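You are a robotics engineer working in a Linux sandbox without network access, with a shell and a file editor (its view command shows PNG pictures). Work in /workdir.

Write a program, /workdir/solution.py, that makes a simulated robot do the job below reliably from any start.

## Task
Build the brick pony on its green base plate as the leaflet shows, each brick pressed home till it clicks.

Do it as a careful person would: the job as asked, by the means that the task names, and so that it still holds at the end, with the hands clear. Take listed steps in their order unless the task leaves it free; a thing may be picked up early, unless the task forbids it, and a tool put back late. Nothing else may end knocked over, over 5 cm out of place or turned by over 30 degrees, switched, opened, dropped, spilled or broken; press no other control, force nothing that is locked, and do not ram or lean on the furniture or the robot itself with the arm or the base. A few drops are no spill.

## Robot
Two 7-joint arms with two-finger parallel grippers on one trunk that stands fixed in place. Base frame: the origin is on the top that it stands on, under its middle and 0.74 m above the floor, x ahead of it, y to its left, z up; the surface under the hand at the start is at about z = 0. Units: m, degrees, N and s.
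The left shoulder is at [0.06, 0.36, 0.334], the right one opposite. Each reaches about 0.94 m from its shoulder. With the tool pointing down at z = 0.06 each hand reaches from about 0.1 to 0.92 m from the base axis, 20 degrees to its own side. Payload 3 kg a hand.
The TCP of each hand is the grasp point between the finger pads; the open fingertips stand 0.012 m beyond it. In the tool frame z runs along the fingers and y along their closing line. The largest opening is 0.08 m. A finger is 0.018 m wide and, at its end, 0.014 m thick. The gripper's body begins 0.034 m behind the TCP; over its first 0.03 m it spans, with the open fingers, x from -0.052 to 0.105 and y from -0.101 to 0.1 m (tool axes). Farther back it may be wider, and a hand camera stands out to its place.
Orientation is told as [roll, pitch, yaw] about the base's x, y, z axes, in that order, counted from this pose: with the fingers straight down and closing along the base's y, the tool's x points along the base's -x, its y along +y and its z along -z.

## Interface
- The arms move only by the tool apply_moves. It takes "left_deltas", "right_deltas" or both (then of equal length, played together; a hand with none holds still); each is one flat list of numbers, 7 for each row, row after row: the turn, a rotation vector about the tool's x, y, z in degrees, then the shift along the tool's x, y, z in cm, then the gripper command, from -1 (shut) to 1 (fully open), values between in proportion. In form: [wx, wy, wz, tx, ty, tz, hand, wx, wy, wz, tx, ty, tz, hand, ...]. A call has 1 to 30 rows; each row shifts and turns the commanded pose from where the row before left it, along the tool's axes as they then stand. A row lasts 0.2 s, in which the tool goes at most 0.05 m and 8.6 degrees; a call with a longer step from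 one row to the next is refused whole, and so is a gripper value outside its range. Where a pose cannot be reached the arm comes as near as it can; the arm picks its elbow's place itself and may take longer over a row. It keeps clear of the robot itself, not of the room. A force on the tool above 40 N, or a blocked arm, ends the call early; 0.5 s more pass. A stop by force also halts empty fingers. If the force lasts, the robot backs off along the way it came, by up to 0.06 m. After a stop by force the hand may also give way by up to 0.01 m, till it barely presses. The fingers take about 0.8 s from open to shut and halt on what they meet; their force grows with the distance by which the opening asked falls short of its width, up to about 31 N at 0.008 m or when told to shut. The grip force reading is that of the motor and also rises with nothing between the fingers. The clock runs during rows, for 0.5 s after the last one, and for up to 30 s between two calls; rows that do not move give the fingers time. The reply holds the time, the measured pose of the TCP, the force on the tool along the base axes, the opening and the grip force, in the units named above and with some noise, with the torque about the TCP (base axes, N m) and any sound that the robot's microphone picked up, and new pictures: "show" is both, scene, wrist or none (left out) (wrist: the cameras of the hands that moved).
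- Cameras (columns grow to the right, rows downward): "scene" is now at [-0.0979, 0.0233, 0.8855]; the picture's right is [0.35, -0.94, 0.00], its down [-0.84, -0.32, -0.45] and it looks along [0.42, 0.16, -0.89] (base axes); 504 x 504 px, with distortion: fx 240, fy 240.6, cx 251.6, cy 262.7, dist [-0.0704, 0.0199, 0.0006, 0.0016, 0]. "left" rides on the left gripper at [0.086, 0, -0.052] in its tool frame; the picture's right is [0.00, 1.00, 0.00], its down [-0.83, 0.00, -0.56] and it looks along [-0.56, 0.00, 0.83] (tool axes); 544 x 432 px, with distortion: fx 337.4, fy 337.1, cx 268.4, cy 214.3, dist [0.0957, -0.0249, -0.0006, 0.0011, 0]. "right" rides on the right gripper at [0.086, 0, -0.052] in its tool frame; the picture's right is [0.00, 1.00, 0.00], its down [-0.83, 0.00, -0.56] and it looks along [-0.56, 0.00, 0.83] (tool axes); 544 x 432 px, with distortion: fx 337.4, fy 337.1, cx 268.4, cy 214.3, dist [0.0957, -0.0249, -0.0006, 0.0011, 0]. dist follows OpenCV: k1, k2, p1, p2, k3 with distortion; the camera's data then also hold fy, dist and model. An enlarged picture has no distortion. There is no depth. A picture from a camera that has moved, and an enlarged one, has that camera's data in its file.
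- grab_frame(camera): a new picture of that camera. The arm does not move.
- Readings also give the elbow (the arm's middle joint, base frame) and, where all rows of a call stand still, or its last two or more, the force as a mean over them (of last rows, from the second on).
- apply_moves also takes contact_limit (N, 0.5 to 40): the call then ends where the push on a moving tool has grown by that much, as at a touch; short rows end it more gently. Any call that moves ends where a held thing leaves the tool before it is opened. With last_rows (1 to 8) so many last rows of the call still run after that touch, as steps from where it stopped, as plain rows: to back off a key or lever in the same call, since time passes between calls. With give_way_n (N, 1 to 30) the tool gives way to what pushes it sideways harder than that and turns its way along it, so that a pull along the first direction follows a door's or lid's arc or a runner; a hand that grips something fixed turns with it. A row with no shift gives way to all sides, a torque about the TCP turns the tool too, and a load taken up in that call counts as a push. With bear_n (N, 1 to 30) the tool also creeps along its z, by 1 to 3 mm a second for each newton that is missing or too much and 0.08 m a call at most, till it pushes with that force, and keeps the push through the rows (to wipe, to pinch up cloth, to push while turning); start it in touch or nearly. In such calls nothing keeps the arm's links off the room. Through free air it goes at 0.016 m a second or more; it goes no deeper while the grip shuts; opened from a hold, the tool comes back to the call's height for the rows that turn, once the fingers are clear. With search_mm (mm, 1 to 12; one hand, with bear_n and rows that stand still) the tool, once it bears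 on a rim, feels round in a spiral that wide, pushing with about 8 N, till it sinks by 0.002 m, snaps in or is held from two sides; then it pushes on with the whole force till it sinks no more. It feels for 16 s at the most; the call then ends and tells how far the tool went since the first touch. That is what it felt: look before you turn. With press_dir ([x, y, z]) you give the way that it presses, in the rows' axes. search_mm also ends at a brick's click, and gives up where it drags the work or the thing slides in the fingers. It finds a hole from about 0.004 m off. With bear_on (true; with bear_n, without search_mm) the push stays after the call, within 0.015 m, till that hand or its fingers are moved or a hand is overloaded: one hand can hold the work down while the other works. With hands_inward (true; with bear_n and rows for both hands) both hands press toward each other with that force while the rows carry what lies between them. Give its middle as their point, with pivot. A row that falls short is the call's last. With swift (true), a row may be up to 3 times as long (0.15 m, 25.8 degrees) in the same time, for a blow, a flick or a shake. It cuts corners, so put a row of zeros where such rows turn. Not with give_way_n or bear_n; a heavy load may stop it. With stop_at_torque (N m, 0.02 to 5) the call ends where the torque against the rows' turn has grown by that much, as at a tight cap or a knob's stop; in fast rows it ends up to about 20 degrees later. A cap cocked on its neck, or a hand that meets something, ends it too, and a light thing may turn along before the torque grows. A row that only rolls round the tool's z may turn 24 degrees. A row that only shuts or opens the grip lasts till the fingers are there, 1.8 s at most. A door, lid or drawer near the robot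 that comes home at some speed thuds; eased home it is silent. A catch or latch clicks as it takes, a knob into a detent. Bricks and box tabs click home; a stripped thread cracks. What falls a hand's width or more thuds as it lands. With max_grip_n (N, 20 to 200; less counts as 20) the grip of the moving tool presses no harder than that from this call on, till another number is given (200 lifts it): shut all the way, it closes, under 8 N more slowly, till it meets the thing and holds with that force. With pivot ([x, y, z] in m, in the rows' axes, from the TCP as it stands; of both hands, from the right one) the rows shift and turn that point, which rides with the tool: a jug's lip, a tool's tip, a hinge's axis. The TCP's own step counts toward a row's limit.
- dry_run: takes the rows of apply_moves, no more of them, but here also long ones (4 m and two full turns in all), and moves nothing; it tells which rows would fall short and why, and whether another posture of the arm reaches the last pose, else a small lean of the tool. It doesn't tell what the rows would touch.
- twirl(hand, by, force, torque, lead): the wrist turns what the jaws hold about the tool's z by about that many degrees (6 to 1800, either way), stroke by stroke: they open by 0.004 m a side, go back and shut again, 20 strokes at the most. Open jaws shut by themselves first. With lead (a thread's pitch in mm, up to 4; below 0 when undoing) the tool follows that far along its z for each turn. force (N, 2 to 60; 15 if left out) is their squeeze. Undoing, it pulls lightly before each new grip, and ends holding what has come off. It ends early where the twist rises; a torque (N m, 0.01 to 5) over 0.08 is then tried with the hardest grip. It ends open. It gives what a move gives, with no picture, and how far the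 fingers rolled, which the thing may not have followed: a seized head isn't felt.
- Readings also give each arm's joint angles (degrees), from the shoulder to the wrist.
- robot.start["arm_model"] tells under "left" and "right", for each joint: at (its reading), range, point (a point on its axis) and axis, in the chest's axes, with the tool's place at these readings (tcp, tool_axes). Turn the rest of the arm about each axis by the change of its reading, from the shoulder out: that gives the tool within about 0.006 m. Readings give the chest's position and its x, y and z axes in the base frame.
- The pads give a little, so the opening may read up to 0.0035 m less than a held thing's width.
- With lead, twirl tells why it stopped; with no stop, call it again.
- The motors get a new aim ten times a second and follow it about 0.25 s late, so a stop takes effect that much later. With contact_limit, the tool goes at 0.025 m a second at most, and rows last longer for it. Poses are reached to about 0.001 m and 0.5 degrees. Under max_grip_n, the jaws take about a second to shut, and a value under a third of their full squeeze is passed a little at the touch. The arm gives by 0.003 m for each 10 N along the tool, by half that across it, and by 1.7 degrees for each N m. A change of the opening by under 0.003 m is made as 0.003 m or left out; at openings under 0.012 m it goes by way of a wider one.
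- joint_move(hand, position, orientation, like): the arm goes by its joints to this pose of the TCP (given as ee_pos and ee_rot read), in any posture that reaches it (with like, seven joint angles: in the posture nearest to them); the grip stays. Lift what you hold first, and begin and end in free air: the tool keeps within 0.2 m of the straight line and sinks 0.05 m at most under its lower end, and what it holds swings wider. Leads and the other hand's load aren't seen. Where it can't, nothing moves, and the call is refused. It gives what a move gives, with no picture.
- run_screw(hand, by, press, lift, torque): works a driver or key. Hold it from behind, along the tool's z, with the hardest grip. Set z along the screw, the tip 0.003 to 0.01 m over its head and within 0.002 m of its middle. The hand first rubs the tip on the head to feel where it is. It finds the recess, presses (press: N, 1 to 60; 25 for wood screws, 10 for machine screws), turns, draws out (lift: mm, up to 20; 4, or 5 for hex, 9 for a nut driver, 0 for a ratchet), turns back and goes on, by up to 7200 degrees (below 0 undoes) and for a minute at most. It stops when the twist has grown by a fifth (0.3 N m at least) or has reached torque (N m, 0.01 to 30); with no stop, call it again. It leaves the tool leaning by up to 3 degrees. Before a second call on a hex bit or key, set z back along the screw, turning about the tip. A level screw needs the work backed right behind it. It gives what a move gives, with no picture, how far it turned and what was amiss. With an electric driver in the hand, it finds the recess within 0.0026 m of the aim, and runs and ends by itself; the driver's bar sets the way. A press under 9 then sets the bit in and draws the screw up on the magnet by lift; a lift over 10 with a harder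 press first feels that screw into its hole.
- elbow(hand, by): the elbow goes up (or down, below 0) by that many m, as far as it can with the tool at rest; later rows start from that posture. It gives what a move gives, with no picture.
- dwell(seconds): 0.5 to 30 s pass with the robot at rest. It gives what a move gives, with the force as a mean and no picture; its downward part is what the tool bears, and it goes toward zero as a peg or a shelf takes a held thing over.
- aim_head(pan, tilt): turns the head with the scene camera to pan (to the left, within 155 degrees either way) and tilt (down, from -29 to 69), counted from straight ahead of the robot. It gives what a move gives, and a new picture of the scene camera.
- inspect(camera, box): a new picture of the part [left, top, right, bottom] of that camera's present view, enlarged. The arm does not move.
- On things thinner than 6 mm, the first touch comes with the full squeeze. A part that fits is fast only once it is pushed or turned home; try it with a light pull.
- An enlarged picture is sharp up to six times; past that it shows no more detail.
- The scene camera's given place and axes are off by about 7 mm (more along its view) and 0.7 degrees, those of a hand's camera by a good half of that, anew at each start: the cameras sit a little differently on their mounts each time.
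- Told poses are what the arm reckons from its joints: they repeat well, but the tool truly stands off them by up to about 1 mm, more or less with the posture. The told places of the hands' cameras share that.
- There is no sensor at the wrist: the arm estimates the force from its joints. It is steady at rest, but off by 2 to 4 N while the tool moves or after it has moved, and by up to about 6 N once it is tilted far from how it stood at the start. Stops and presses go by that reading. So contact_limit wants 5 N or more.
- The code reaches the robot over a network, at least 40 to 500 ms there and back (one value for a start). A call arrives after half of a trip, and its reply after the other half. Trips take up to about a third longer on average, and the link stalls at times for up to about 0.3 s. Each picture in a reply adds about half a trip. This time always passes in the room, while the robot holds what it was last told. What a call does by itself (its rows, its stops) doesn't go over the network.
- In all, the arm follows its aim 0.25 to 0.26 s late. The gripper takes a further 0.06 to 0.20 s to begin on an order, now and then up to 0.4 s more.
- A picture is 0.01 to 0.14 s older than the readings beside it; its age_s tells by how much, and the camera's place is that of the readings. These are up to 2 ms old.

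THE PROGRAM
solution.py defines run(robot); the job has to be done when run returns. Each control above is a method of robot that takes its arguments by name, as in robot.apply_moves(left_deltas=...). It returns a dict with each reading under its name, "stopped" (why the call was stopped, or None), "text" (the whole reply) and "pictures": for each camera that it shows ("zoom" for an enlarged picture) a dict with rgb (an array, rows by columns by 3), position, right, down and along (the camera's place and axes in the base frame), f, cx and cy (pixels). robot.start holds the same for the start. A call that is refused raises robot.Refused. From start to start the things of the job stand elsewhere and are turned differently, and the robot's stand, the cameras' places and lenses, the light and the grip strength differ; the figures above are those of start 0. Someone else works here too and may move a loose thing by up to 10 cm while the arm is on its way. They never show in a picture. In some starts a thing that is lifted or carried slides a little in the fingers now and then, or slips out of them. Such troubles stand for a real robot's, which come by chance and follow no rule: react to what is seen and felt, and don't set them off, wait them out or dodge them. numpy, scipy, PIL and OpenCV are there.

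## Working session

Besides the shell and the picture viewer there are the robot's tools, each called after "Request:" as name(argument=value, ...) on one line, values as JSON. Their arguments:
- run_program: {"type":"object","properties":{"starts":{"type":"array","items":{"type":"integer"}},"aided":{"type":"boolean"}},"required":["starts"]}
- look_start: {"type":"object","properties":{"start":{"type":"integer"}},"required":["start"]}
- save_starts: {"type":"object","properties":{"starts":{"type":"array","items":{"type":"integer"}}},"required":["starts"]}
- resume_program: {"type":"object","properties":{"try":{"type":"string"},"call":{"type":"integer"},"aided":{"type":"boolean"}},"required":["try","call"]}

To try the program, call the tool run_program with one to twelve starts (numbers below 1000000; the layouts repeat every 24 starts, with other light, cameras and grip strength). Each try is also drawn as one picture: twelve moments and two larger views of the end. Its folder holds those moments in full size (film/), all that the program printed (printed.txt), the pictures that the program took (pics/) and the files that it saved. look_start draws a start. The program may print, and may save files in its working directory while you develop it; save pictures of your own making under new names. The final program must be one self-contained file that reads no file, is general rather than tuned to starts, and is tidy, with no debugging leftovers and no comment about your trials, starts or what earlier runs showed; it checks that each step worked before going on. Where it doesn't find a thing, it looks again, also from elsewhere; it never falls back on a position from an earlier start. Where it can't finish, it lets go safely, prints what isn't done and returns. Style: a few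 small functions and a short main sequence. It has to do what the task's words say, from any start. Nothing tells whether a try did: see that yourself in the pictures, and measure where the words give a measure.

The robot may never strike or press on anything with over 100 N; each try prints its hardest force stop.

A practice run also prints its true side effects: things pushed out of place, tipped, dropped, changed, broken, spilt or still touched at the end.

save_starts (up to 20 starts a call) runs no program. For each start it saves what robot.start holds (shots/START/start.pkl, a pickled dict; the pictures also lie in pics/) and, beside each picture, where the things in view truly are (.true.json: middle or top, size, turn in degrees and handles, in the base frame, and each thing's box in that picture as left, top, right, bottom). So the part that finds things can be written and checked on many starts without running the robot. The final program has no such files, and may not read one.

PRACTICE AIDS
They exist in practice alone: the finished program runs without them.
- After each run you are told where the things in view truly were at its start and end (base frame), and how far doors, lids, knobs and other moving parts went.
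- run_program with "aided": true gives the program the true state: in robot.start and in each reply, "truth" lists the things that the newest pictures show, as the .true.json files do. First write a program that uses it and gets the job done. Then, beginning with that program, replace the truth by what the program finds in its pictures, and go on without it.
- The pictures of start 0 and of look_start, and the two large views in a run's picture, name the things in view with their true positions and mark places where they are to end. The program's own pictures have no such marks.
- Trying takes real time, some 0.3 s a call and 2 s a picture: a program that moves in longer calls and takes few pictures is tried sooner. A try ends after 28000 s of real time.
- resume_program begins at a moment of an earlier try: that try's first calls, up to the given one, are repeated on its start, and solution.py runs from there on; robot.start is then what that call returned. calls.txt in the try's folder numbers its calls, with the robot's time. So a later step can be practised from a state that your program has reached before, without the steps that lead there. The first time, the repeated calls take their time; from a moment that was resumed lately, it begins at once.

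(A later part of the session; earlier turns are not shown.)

```bash
cd /workdir && grep -n "as_euler" solution.py; sed -n 1,420p solution.py
```

```text
"""Builds the brick pony of the leaflet on its base plate.

The hand cameras find the plate and the pieces by their colours and edges. Each piece is taken, measured in the
fingers, lined up over its studs and pressed till it clicks. The main sequence is run(), at the end.
"""
import contextlib
import copy
import itertools
import re
from collections import Counter, defaultdict, namedtuple
from dataclasses import dataclass, replace

import cv2
import numpy as np
from scipy import ndimage
from scipy.spatial import cKDTree
from scipy.spatial.transform import Rotation

# ---------------------------------------------------------------- shapes and their edges in pictures

PITCH, BRICK, FLAT = 0.016, 0.0192, 0.0064
STUD_H, STUD_R, HOLE_R, PLAY, LIP, RIM = 0.0041, 0.00466, 0.00285, 0.0002, 0.0068, 0.0032

Shape = namedtuple("Shape", "form nx ny height")
# Points along edges, with the normal of the surface where that is round, and the solids that hide edges.
Model = namedtuple("Model", "points tangents normals solids")


def pose(position=(0, 0, 0), yaw=0.0, pitch=0.0, roll=0.0):
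    T = np.eye(4)
    T[:3, :3] = Rotation.from_euler("xyz", [roll, pitch, yaw], degrees=True).as_matrix()
    T[:3, 3] = position
    return T


def nudge(step):
    """The pose of a shift (m) and a rotation vector (rad)."""
    T = pose(step[:3])
    T[:3, :3] = Rotation.from_rotvec(step[3:]).as_matrix()
    return T


def twist(T):
    return np.r_[T[:3, 3], Rotation.from_matrix(T[:3, :3]).as_rotvec()]


def apply(T, points):
    return np.asarray(points) @ T[:3, :3].T + T[:3, 3]


def yaw_of(T):
    return np.degrees(np.arctan2(T[1, 0], T[0, 0]))


inv, norm = np.linalg.inv, np.linalg.norm


def circle(centre, radius, count):
    a = (np.arange(count) + 0.5) * 2 * np.pi / count
    out = np.c_[np.cos(a), np.sin(a), 0 * a]
    return np.asarray(centre) + radius * out, np.cross([0, 0, 1], out), 0 * out


def segment(a, b, spacing=0.002, normal=(0, 0, 0)):
    a, b = np.asarray(a, float), np.asarray(b, float)
    count = max(1, int(norm(b - a) / spacing))
    along = (np.arange(count)[:, None] + 1) / (count + 1)
    return a + along * (b - a), np.tile((b - a) / norm(b - a), (count, 1)), np.tile(normal, (count, 1))


def prism(centre, hx, hy, height, round_=False):
    """An upright convex solid as 18 planes (normal, offset); inside is where all are negative."""
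    a = np.arange(16) * np.pi / 8
    normals = np.r_[np.c_[np.cos(a), np.sin(a), 0 * a], [[0, 0, 1], [0, 0, -1]]]
    reach = np.full(16, hx) if round_ else hx * abs(np.cos(a)) + hy * abs(np.sin(a))
    return np.c_[normals, -np.r_[reach, height, 0] - normals @ centre]


def studs(shape):
    columns = {"tile": 0, "slope": 1}.get(shape.form, shape.nx)
    return [np.array([(i - (shape.nx - 1) / 2) * PITCH, (j - (shape.ny - 1) / 2) * PITCH, shape.height])
            for i in range(columns) for j in range(shape.ny)]


def model_of(edges, solids=np.zeros((0, 18, 4))):
    return Model(*(np.concatenate(part) for part in zip(*edges)), np.array(solids))


def polygon(corners, spacing=0.002):
    return [segment(a, b, spacing) for a, b in zip(corners, corners[1:] + corners[:1])]


def shape_model(shape):
    hx, hy, h = shape.nx * PITCH / 2 - PLAY, shape.ny * PITCH / 2 - PLAY, shape.height
    solids = [prism(np.zeros(3), hx, hy, h)]
    if shape.form == "round":
        edges = [circle((0, 0, z), hx - 0.00025, 24 * shape.nx) for z in (0, h)]
        solids = [prism(np.zeros(3), hx - 0.0004, hy, h, True)]
    else:
        side = [(-hx, 0), (hx, 0), (hx, h), (-hx, h)]
        if shape.form == "slope":
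            side[2:3] = [(hx, LIP), (0, h)]
            solids[0][2] = np.array([h - LIP, 0, hx, -hx * h]) / np.hypot(h - LIP, hx)
        edges = [segment((x, -hy, z), (x, hy, z)) for x, z in side]
        edges += [edge for y in (-hy, hy) for edge in polygon([(x, y, z) for x, z in side])]
    for foot in studs(shape):
        edges += [circle(foot + [0, 0, STUD_H], radius, 12) for radius in (STUD_R, HOLE_R)]
        solids.append(prism(foot, STUD_R, STUD_R, STUD_H, True))
    return model_of(edges, solids)


def underside(shape):
    """The edges of the walls and tubes in a piece's open bottom."""
    hx, hy = shape.nx * PITCH / 2 - RIM, shape.ny * PITCH / 2 - RIM
    walls = polygon([(-hx, -hy, 0), (hx, -hy, 0), (hx, hy, 0), (-hx, hy, 0)])
    tubes = [circle(((i - shape.nx / 2) * PITCH, 0, 0), radius, 16) for i in range(1, shape.nx) for radius in (0.0048, 0.0065)]
    return model_of(tubes + ([circle((0, 0, 0), hx, 16 * shape.nx)] if shape.form == "round" else walls))


def flanks(shape):
    """Lines up the round sides of a piece and its studs; each shows where the line of sight grazes it."""
    cylinders = [(foot, STUD_R, STUD_H) for foot in studs(shape)]
    cylinders += [(0, shape.nx * PITCH / 2 - 0.00045, shape.height)] * (shape.form == "round")
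    return [model_of([segment(foot + radius * out, foot + radius * out + [0, 0, height], 0.0015, out)
                      for out in circle((0, 0, 0), 1, 24)[0]]) for foot, radius, height in cylinders]


def part_of(model, keep):
    return Model(*(values[keep] for values in model[:3]), model.solids)


def moved(model, T):
    return Model(apply(T, model.points), model.tangents @ T[:3, :3].T, model.normals @ T[:3, :3].T, model.solids @ inv(T))


def joined(models):
    return Model(*(np.concatenate(part) for part in zip(*models)))


def in_sight(points, eye, solids):
    """Which of the points no solid hides from the eye."""
    seen = np.ones(len(points), bool)
    points = np.c_[points, np.ones(len(points))]
    for planes in solids:
        start, end = points @ planes.T + 0.0002, planes @ np.r_[eye, 1] + 0.0002
        cut = start / (start - end + 1e-12)
        enter, leave = np.where(start > end, cut, 0).max(1), np.where(start < end, cut, 1).min(1)
        seen &= enter >= leave
    return seen


def camera_of(picture):
    camera = pose(picture["position"])
    camera[:3, :3] = Rotation.from_matrix(np.c_[picture["right"], picture["down"], picture["along"]]).as_matrix()
    return camera


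class View:
    """A picture with its camera, and the strength and direction of its edges."""

    def __init__(self, picture, camera, blockers=(), faintest=0.0):
        self.camera, self.rgb, self.blockers = camera, picture["rgb"], list(blockers)
        self.K = np.array([[picture["f"], 0, picture["cx"]], [0, picture.get("fy", picture["f"]), picture["cy"]], [0, 0, 1]])
        self.dist = np.array(picture.get("dist", np.zeros(5)), float)
        self.smooth = cv2.GaussianBlur(self.rgb.astype(np.float32), (0, 0), 0.7) + 12
        gx, gy = (cv2.Scharr(np.log(self.smooth), cv2.CV_32F, *axis) / 32 for axis in ((1, 0), (0, 1)))
        xx, yy, xy = (gx * gx).sum(2), (gy * gy).sum(2), (gx * gy).sum(2)
        self.grain = max(faintest, 2.5 * np.sqrt(np.percentile(xx + yy, 40)))
        self.field = np.dstack([xx - yy, 2 * xy]) / (xx + yy + self.grain ** 2)[..., None]

    def project(self, points):
        x, y, z = np.moveaxis(apply(inv(self.camera), points), -1, 0)
        x, y = (np.clip(c / np.maximum(z, 1e-3), -1.3, 1.3) for c in (x, y))
        k1, k2, p1, p2, k3 = self.dist
        r = x * x + y * y
        gain = 1 + r * (k1 + r * (k2 + r * k3))
        bent = np.stack([x * gain + 2 * p1 * x * y + p2 * (r + 2 * x * x), y * gain + 2 * p2 * x * y + p1 * (r + 2 * y * y)], -1)
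        return bent * np.diag(self.K)[:2] + self.K[:2, 2]

    def back(self, pixels, z):
        """Where the rays through these pixels meet the level z."""
        flat = cv2.undistortPoints(np.array(pixels, float).reshape(-1, 1, 2), self.K, self.dist)[:, 0]
        rays = np.c_[flat, np.ones(len(flat))] @ self.camera[:3, :3].T
        return self.camera[:3, 3] + rays * (z - self.camera[2, 3]) / rays[:, 2:]

    def inside(self, pixels, margin=3):
        return ((pixels > margin) & (pixels < np.array(self.rgb.shape[1::-1]) - 1 - margin)).all(-1)

    def edges(self, model, T):
        """The pixels of a model's edge points and the edges' normals there."""
        at = self.project(apply(T, model.points))
        along = self.project(apply(T, model.points + 1e-4 * model.tangents)) - at
        return at, along[:, ::-1] * [1, -1] / (norm(along, axis=1, keepdims=True) + 1e-12)

    def scale(self, point):
        """Pixels for each metre at that point."""
        return self.K[0, 0] / norm(point - self.camera[:3, 3])


def evidence(field, at, normals):
    """From -1 to 1: how well the picture shows an edge with that normal at each pixel."""
    nx, ny = normals.T
    return (sample(field, at) * np.c_[nx * nx - ny * ny, 2 * nx * ny]).sum(-1) if len(nx) else np.zeros(at.shape[:-1])


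def sample(image, pixels):
    pixels = np.asarray(pixels, np.float32)
    flat = pixels.reshape(-1, pixels.shape[-2], 2)
    values = cv2.remap(image, flat, None, cv2.INTER_LINEAR, borderMode=cv2.BORDER_REPLICATE)
    return values.reshape(pixels.shape[:-1] + image.shape[2:])


def visible(view, model, T, blockers=()):
    """The part of a model's edges that the view can show, each spot once. Blockers are solids in the base frame."""
    eye = apply(inv(T), view.camera[:3, 3])
    keep = abs((model.normals * (eye - model.points)).sum(1)) < 0.13 * norm(np.cross(model.tangents, eye - model.points), axis=1)
    keep[keep] = view.inside(view.project(apply(T, model.points[keep])))
    solids = list(model.solids) + [planes @ T for planes in [*blockers, *view.blockers]]
    keep[keep] = in_sight((model.points + 0.0006 * model.normals)[keep], eye, solids)
    rays = (model.points[keep] - eye) / norm(model.points[keep] - eye, axis=1, keepdims=True)
    doubled = cKDTree(rays).query_pairs(0.0008 / norm(eye), output_type="ndarray")[:, 1]
    return part_of(model, np.delete(np.flatnonzero(keep), doubled))


def nearest_edges(view, at, normals, reach):
    """The distance to the likeliest edge along each normal, and a weight for it."""
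    steps = np.arange(-np.ceil(reach) - 1, np.ceil(reach) + 1.1, 0.5)
    profile = sample(view.smooth, at[:, None] + steps[:, None] * normals[:, None])
    profile /= profile.mean(1, keepdims=True)
    slope = norm(profile[:, 2:] - profile[:, :-2], axis=2)
    before, peak, after = slope[:, :-2], slope[:, 1:-1], slope[:, 2:]
    strength = peak / (peak + 2 * view.grain) * (peak >= before) * (peak > after) * (peak > 0.7 * view.grain)
    best = np.arange(len(at)), (strength * np.exp(-(steps[2:-2] / reach) ** 2)).argmax(1)
    vertex = 0.25 * (after - before) / np.maximum(2 * peak - before - after, 1e-9)
    return steps[2:-2][best[1]] + np.clip(vertex[best], -0.5, 0.5), strength[best]


# How far a guess of a pose may be off: along its x, y and z, and about them.
ON_TABLE = np.array([1, 1, 1e-7, 1e-7, 1e-7, 10])
NEARLY_FLAT = np.array([1, 1, 0.002, 0.01, 0.01, 10])


def fit(view, model, T, slack=ON_TABLE, reach=(4, 3, 2, 2, 1.5, 1.5)):
    """Refine the pose T of a model's visible edges. Slack is how far each of its six numbers may be off."""
    change = np.zeros(6)
    for pixels in reach if len(model.points) > 5 else ():
        at, normals = view.edges(model, T @ nudge(change))
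        miss, weight = nearest_edges(view, at, normals, pixels)
        J = np.stack([((view.project(apply(T @ nudge(change + 1e-5 * e), model.points)) - at) * normals).sum(1) / 1e-5
                      for e in np.eye(6)], 1)
        step = np.zeros(6)
        for softness in (1, 0.5, 0.35):
            w = weight / (1 + ((miss - J @ step) / (softness * pixels)) ** 2) ** 2
            step = np.linalg.solve(J.T * w @ J + np.diag(1 / slack ** 2), J.T * w @ miss - change / slack ** 2)
        change += step
    return T @ nudge(change)


def support(view, model, T):
    """The evidence for each of a model's visible edge points."""
    return evidence(view.field, *view.edges(model, T))


def search(view, model, T, radius, turns=(0,), blockers=(), step=0.001):
    """The best pose among level shifts and turns of T."""
    line = np.arange(-round(radius / step), round(radius / step) + 1) * step
    grid = np.array([shift for shift in itertools.product(line, line) if norm(shift) <= radius + 1e-9])
    field = cv2.GaussianBlur(view.field, (0, 0), max(0.5, 0.5 * step * view.scale(T[:3, 3])))
    best = (-np.inf, T)
    for turn in turns:
        turned = T @ pose(yaw=turn)
        seen = visible(view, model, turned, blockers)
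        at, normals = view.edges(seen, turned)
        points = apply(turned, seen.points)
        drift = np.stack([view.project(points + shift) - at for shift in 1e-3 * np.eye(3)[:2]]) / 1e-3
        scores = (evidence(field, at + np.tensordot(grid, drift, 1), normals) - 0.15).sum(1)
        if scores.max() > best[0]:
            best = (scores.max(), pose(np.r_[grid[scores.argmax()], 0]) @ turned)
    return best[1]


def settle(view, model, T, slack=ON_TABLE, blockers=()):
    """Fit a pose that is right within about a millimetre; gives it with the evidence for its edges."""
    wide = max(2.0, 0.0012 * view.scale(T[:3, 3]))
    seen = visible(view, model, T, blockers)
    T = fit(view, seen, T, slack, np.geomspace(wide, max(1.3, 0.4 * wide), 6))
    return T, support(view, seen, T)


def track(view, model, guesses, radius, turns=(0,), slack=ON_TABLE, blockers=()):
    """Look for a model round each guess, till one fits well; gives the best pose and the share of its edges that show."""
    best = None, 0
    for T in guesses:
        T = search(view, model, T, radius, turns, blockers, max(0.0007, radius / 16))
        T, votes = settle(view, model, settle(view, model, T, slack, blockers)[0], slack, blockers)
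        if len(votes) > 15 and votes.mean() > best[1]:
            best = T, votes.mean()
        if best[1] > 0.75:
            break
    return best


# ---------------------------------------------------------------- finding the pieces

SHAPES = {"2x2": Shape("box", 2, 2, BRICK), "2x3": Shape("box", 3, 2, BRICK), "2x6": Shape("box", 6, 2, BRICK),
          "1x2": Shape("box", 1, 2, BRICK), "slope": Shape("slope", 2, 2, BRICK), "plate": Shape("box", 2, 2, FLAT),
          "tile": Shape("tile", 2, 2, FLAT), "round": Shape("round", 2, 2, BRICK), "peg": Shape("round", 1, 1, BRICK),
          "base": Shape("box", 10, 6, FLAT)}
MODELS = {name: shape_model(shape) for name, shape in SHAPES.items()}
KINDS = {"white": ("2x2", "2x3", "2x6", "1x2", "slope", "peg"), "pink": ("slope", "plate"), "blue": ("2x2",),
         "brown": ("2x2",), "red": ("round",), "orange": ("round",), "yellow": ("tile",)}
# Logarithms of red over green, blue over green and brightness, each against the wood around.
TINTS = [("wood", 0, 0, 0), ("wood", -0.02, 0.03, -0.55), ("wood", 0.1, -0.12, 0.2), ("white", -0.15, 0.2, 0.2),
         ("white", -0.15, 0.2, -0.25), ("pink", 0.27, 0.4, 0), ("blue", -0.54, 0.8, -0.7), ("brown", 0.12, 0.06, -0.85),
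         ("red", 0.82, 0.19, -0.8), ("orange", 0.49, -0.45, -0.5), ("yellow", 0.14, -0.9, -0.35),
         ("yellow", 0.08, -0.48, -0.1),
         ("green", -0.8, -0.1, -0.7), ("green", -0.45, 0.0, -0.3)]


@dataclass(eq=False)
class Found:
    colour: str
    shape: str
    pose: np.ndarray
    score: float
    rest: int = 0


def symmetry(shape):
    """The least turn, in degrees, that leaves a shape as it was."""
    return 360 if shape.form == "slope" else 90 if shape.nx == shape.ny else 180


def rests(name):
    """The ways in which a piece can lie, the upright one first. Each has its turn and lift, its edges and the yaws to try."""
    shape, points = SHAPES[name], MODELS[name].points
    turns = [pose(pitch=pitch) for pitch in (0, 180, -90)] + [pose(roll=90)] * (symmetry(shape) > 90)
    turns += [pose(roll=-90), pose(pitch=139.2)] * (name == "slope")
    turns += [turns[2] @ pose(yaw=spin) for spin in (22, 45, 68)] * (name == "round")
    for i, T in enumerate(turns):
        low, high = apply(T, points).min(0), apply(T, points).max(0)
        T = pose(-np.r_[(low + high)[:2] / 2, low[2]]) @ T if i else T
        period = 360 if i > 1 else 1 if name == "peg" else symmetry(shape)
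        model = joined([MODELS[name]] + [underside(shape), *flanks(shape)] * (i > 0))
        yield Rest(T, moved(model, T), np.arange(0, period, 18 / max(shape.nx, shape.ny)))


Rest = namedtuple("Rest", "pose model yaws")
RESTS = {name: list(rests(name)) for name in SHAPES}


def tint(log):
    red, green, blue = np.moveaxis(log, -1, 0)
    return np.stack([red - green, blue - green, log.mean(-1)], -1)


def colour_map(view):
    """The name of the colour at each pixel."""
    small = cv2.resize(view.rgb, None, fx=0.25, fy=0.25, interpolation=cv2.INTER_AREA)
    red, blue, light = np.moveaxis(tint(np.log(small + 12.0)), -1, 0)
    wood = (red - blue > 0.03) & (abs(red - 0.08) < 0.22) & (blue > -0.6)
    if wood.any():
        wood &= light > np.median(light[wood]) - 0.5
        small[~wood] = np.median(small[wood], 0)
    around = cv2.resize(cv2.medianBlur(small, 35), view.rgb.shape[1::-1])
    seen = tint(np.log(cv2.blur(view.smooth, (3, 3)) / (around + np.float32(12))))
    far = [(((seen - np.float32(known[1:])) * np.float32([1, 1, 0.3])) ** 2).sum(-1) for known in TINTS]
    return np.array([known[0] for known in TINTS])[np.argmin(far, 0)]


def outline(view, name, T):
    mask = np.zeros(view.rgb.shape[:2], np.uint8)
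    hull = cv2.convexHull(view.project(apply(T, MODELS[name].points)).round().astype(np.int32))
    return cv2.fillConvexPoly(mask, hull, 1) > 0


def identify(view, colour, blob, upset):
    """The piece of that colour that best explains a blob of pixels, or None. Kinds that were upset may lie any way up."""
    pixels, best, stressed = np.argwhere(blob)[:, ::-1], None, copy.copy(view)
    stressed.field = view.field * np.where(cv2.dilate(blob.astype(np.uint8), np.ones((7, 7))), 1, 0.5).astype(np.float32)[..., None]
    for name in KINDS[colour]:
        for i, (rest, model, yaws) in enumerate(RESTS[name][:None if (colour, name) in upset else 1]):
            T = pose(view.back(pixels[::7], 0.5 * model.points[:, 2].max()).mean(0) * [1, 1, 0])
            if not 0.25 < len(pixels) / max(1, outline(view, name, T @ rest).sum()) < 2.8:
                continue
            T, votes = settle(view, model, settle(view, model, search(stressed, model, T, 0.009, yaws, step=0.0015))[0])
            shown = outline(view, name, T @ rest)
            whole = view.inside(view.project(apply(T, model.points))).mean()
            if whole < 0.85 or len(votes) < 25 or votes.mean() < 0.5 or blob[shown].mean() < 0.4:
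                continue
            score = (votes - 0.4).sum() * (blob & shown).sum() / (blob | shown).sum()
            if best is None or score > best.score:
                best = Found(colour, name, T @ rest, score, i)
    return best


def covered(view, solids):
    """The pixels in which these solids hide the table."""
    height, width = view.rgb.shape[:2]
    pixels = np.stack(np.meshgrid(np.arange(2, width, 4), np.arange(2, height, 4)), -1)
    hidden = ~in_sight(view.back(pixels, 0), view.camera[:3, 3], solids).reshape(pixels.shape[:2])
    return cv2.resize(hidden.astype(np.uint8), (width, height), interpolation=cv2.INTER_NEAREST) > 0


def blind_parts(view):
    """The pixels at the rim of a picture and those that the fingers cover."""
    return ndimage.binary_dilation(np.pad(covered(view, view.blockers)[1:-1, 1:-1], 1, constant_values=True), np.ones((5, 5)))


def blobs(colours, colour, gap=3):
    """The patches of a colour that have bare wood round them."""
    mask = cv2.morphologyEx((colours == colour).astype(np.uint8), cv2.MORPH_OPEN if gap > 3 else cv2.MORPH_CLOSE, np.ones((3, 3)))
    mask = cv2.morphologyEx(mask, cv2.MORPH_CLOSE, np.ones((gap, gap)))
    count, labels, stats, _ = cv2.connectedComponentsWithStats(cv2.morphologyEx(mask, cv2.MORPH_OPEN, np.ones((4, 4))))
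    for blob in (labels == i for i in range(1, count) if stats[i, cv2.CC_STAT_AREA] > 50):
        around = (cv2.dilate(blob.astype(np.uint8), np.ones((25, 25))) > 0) & ~blob
        if np.mean(colours[around] == "wood") > 0.15:
            yield blob
```

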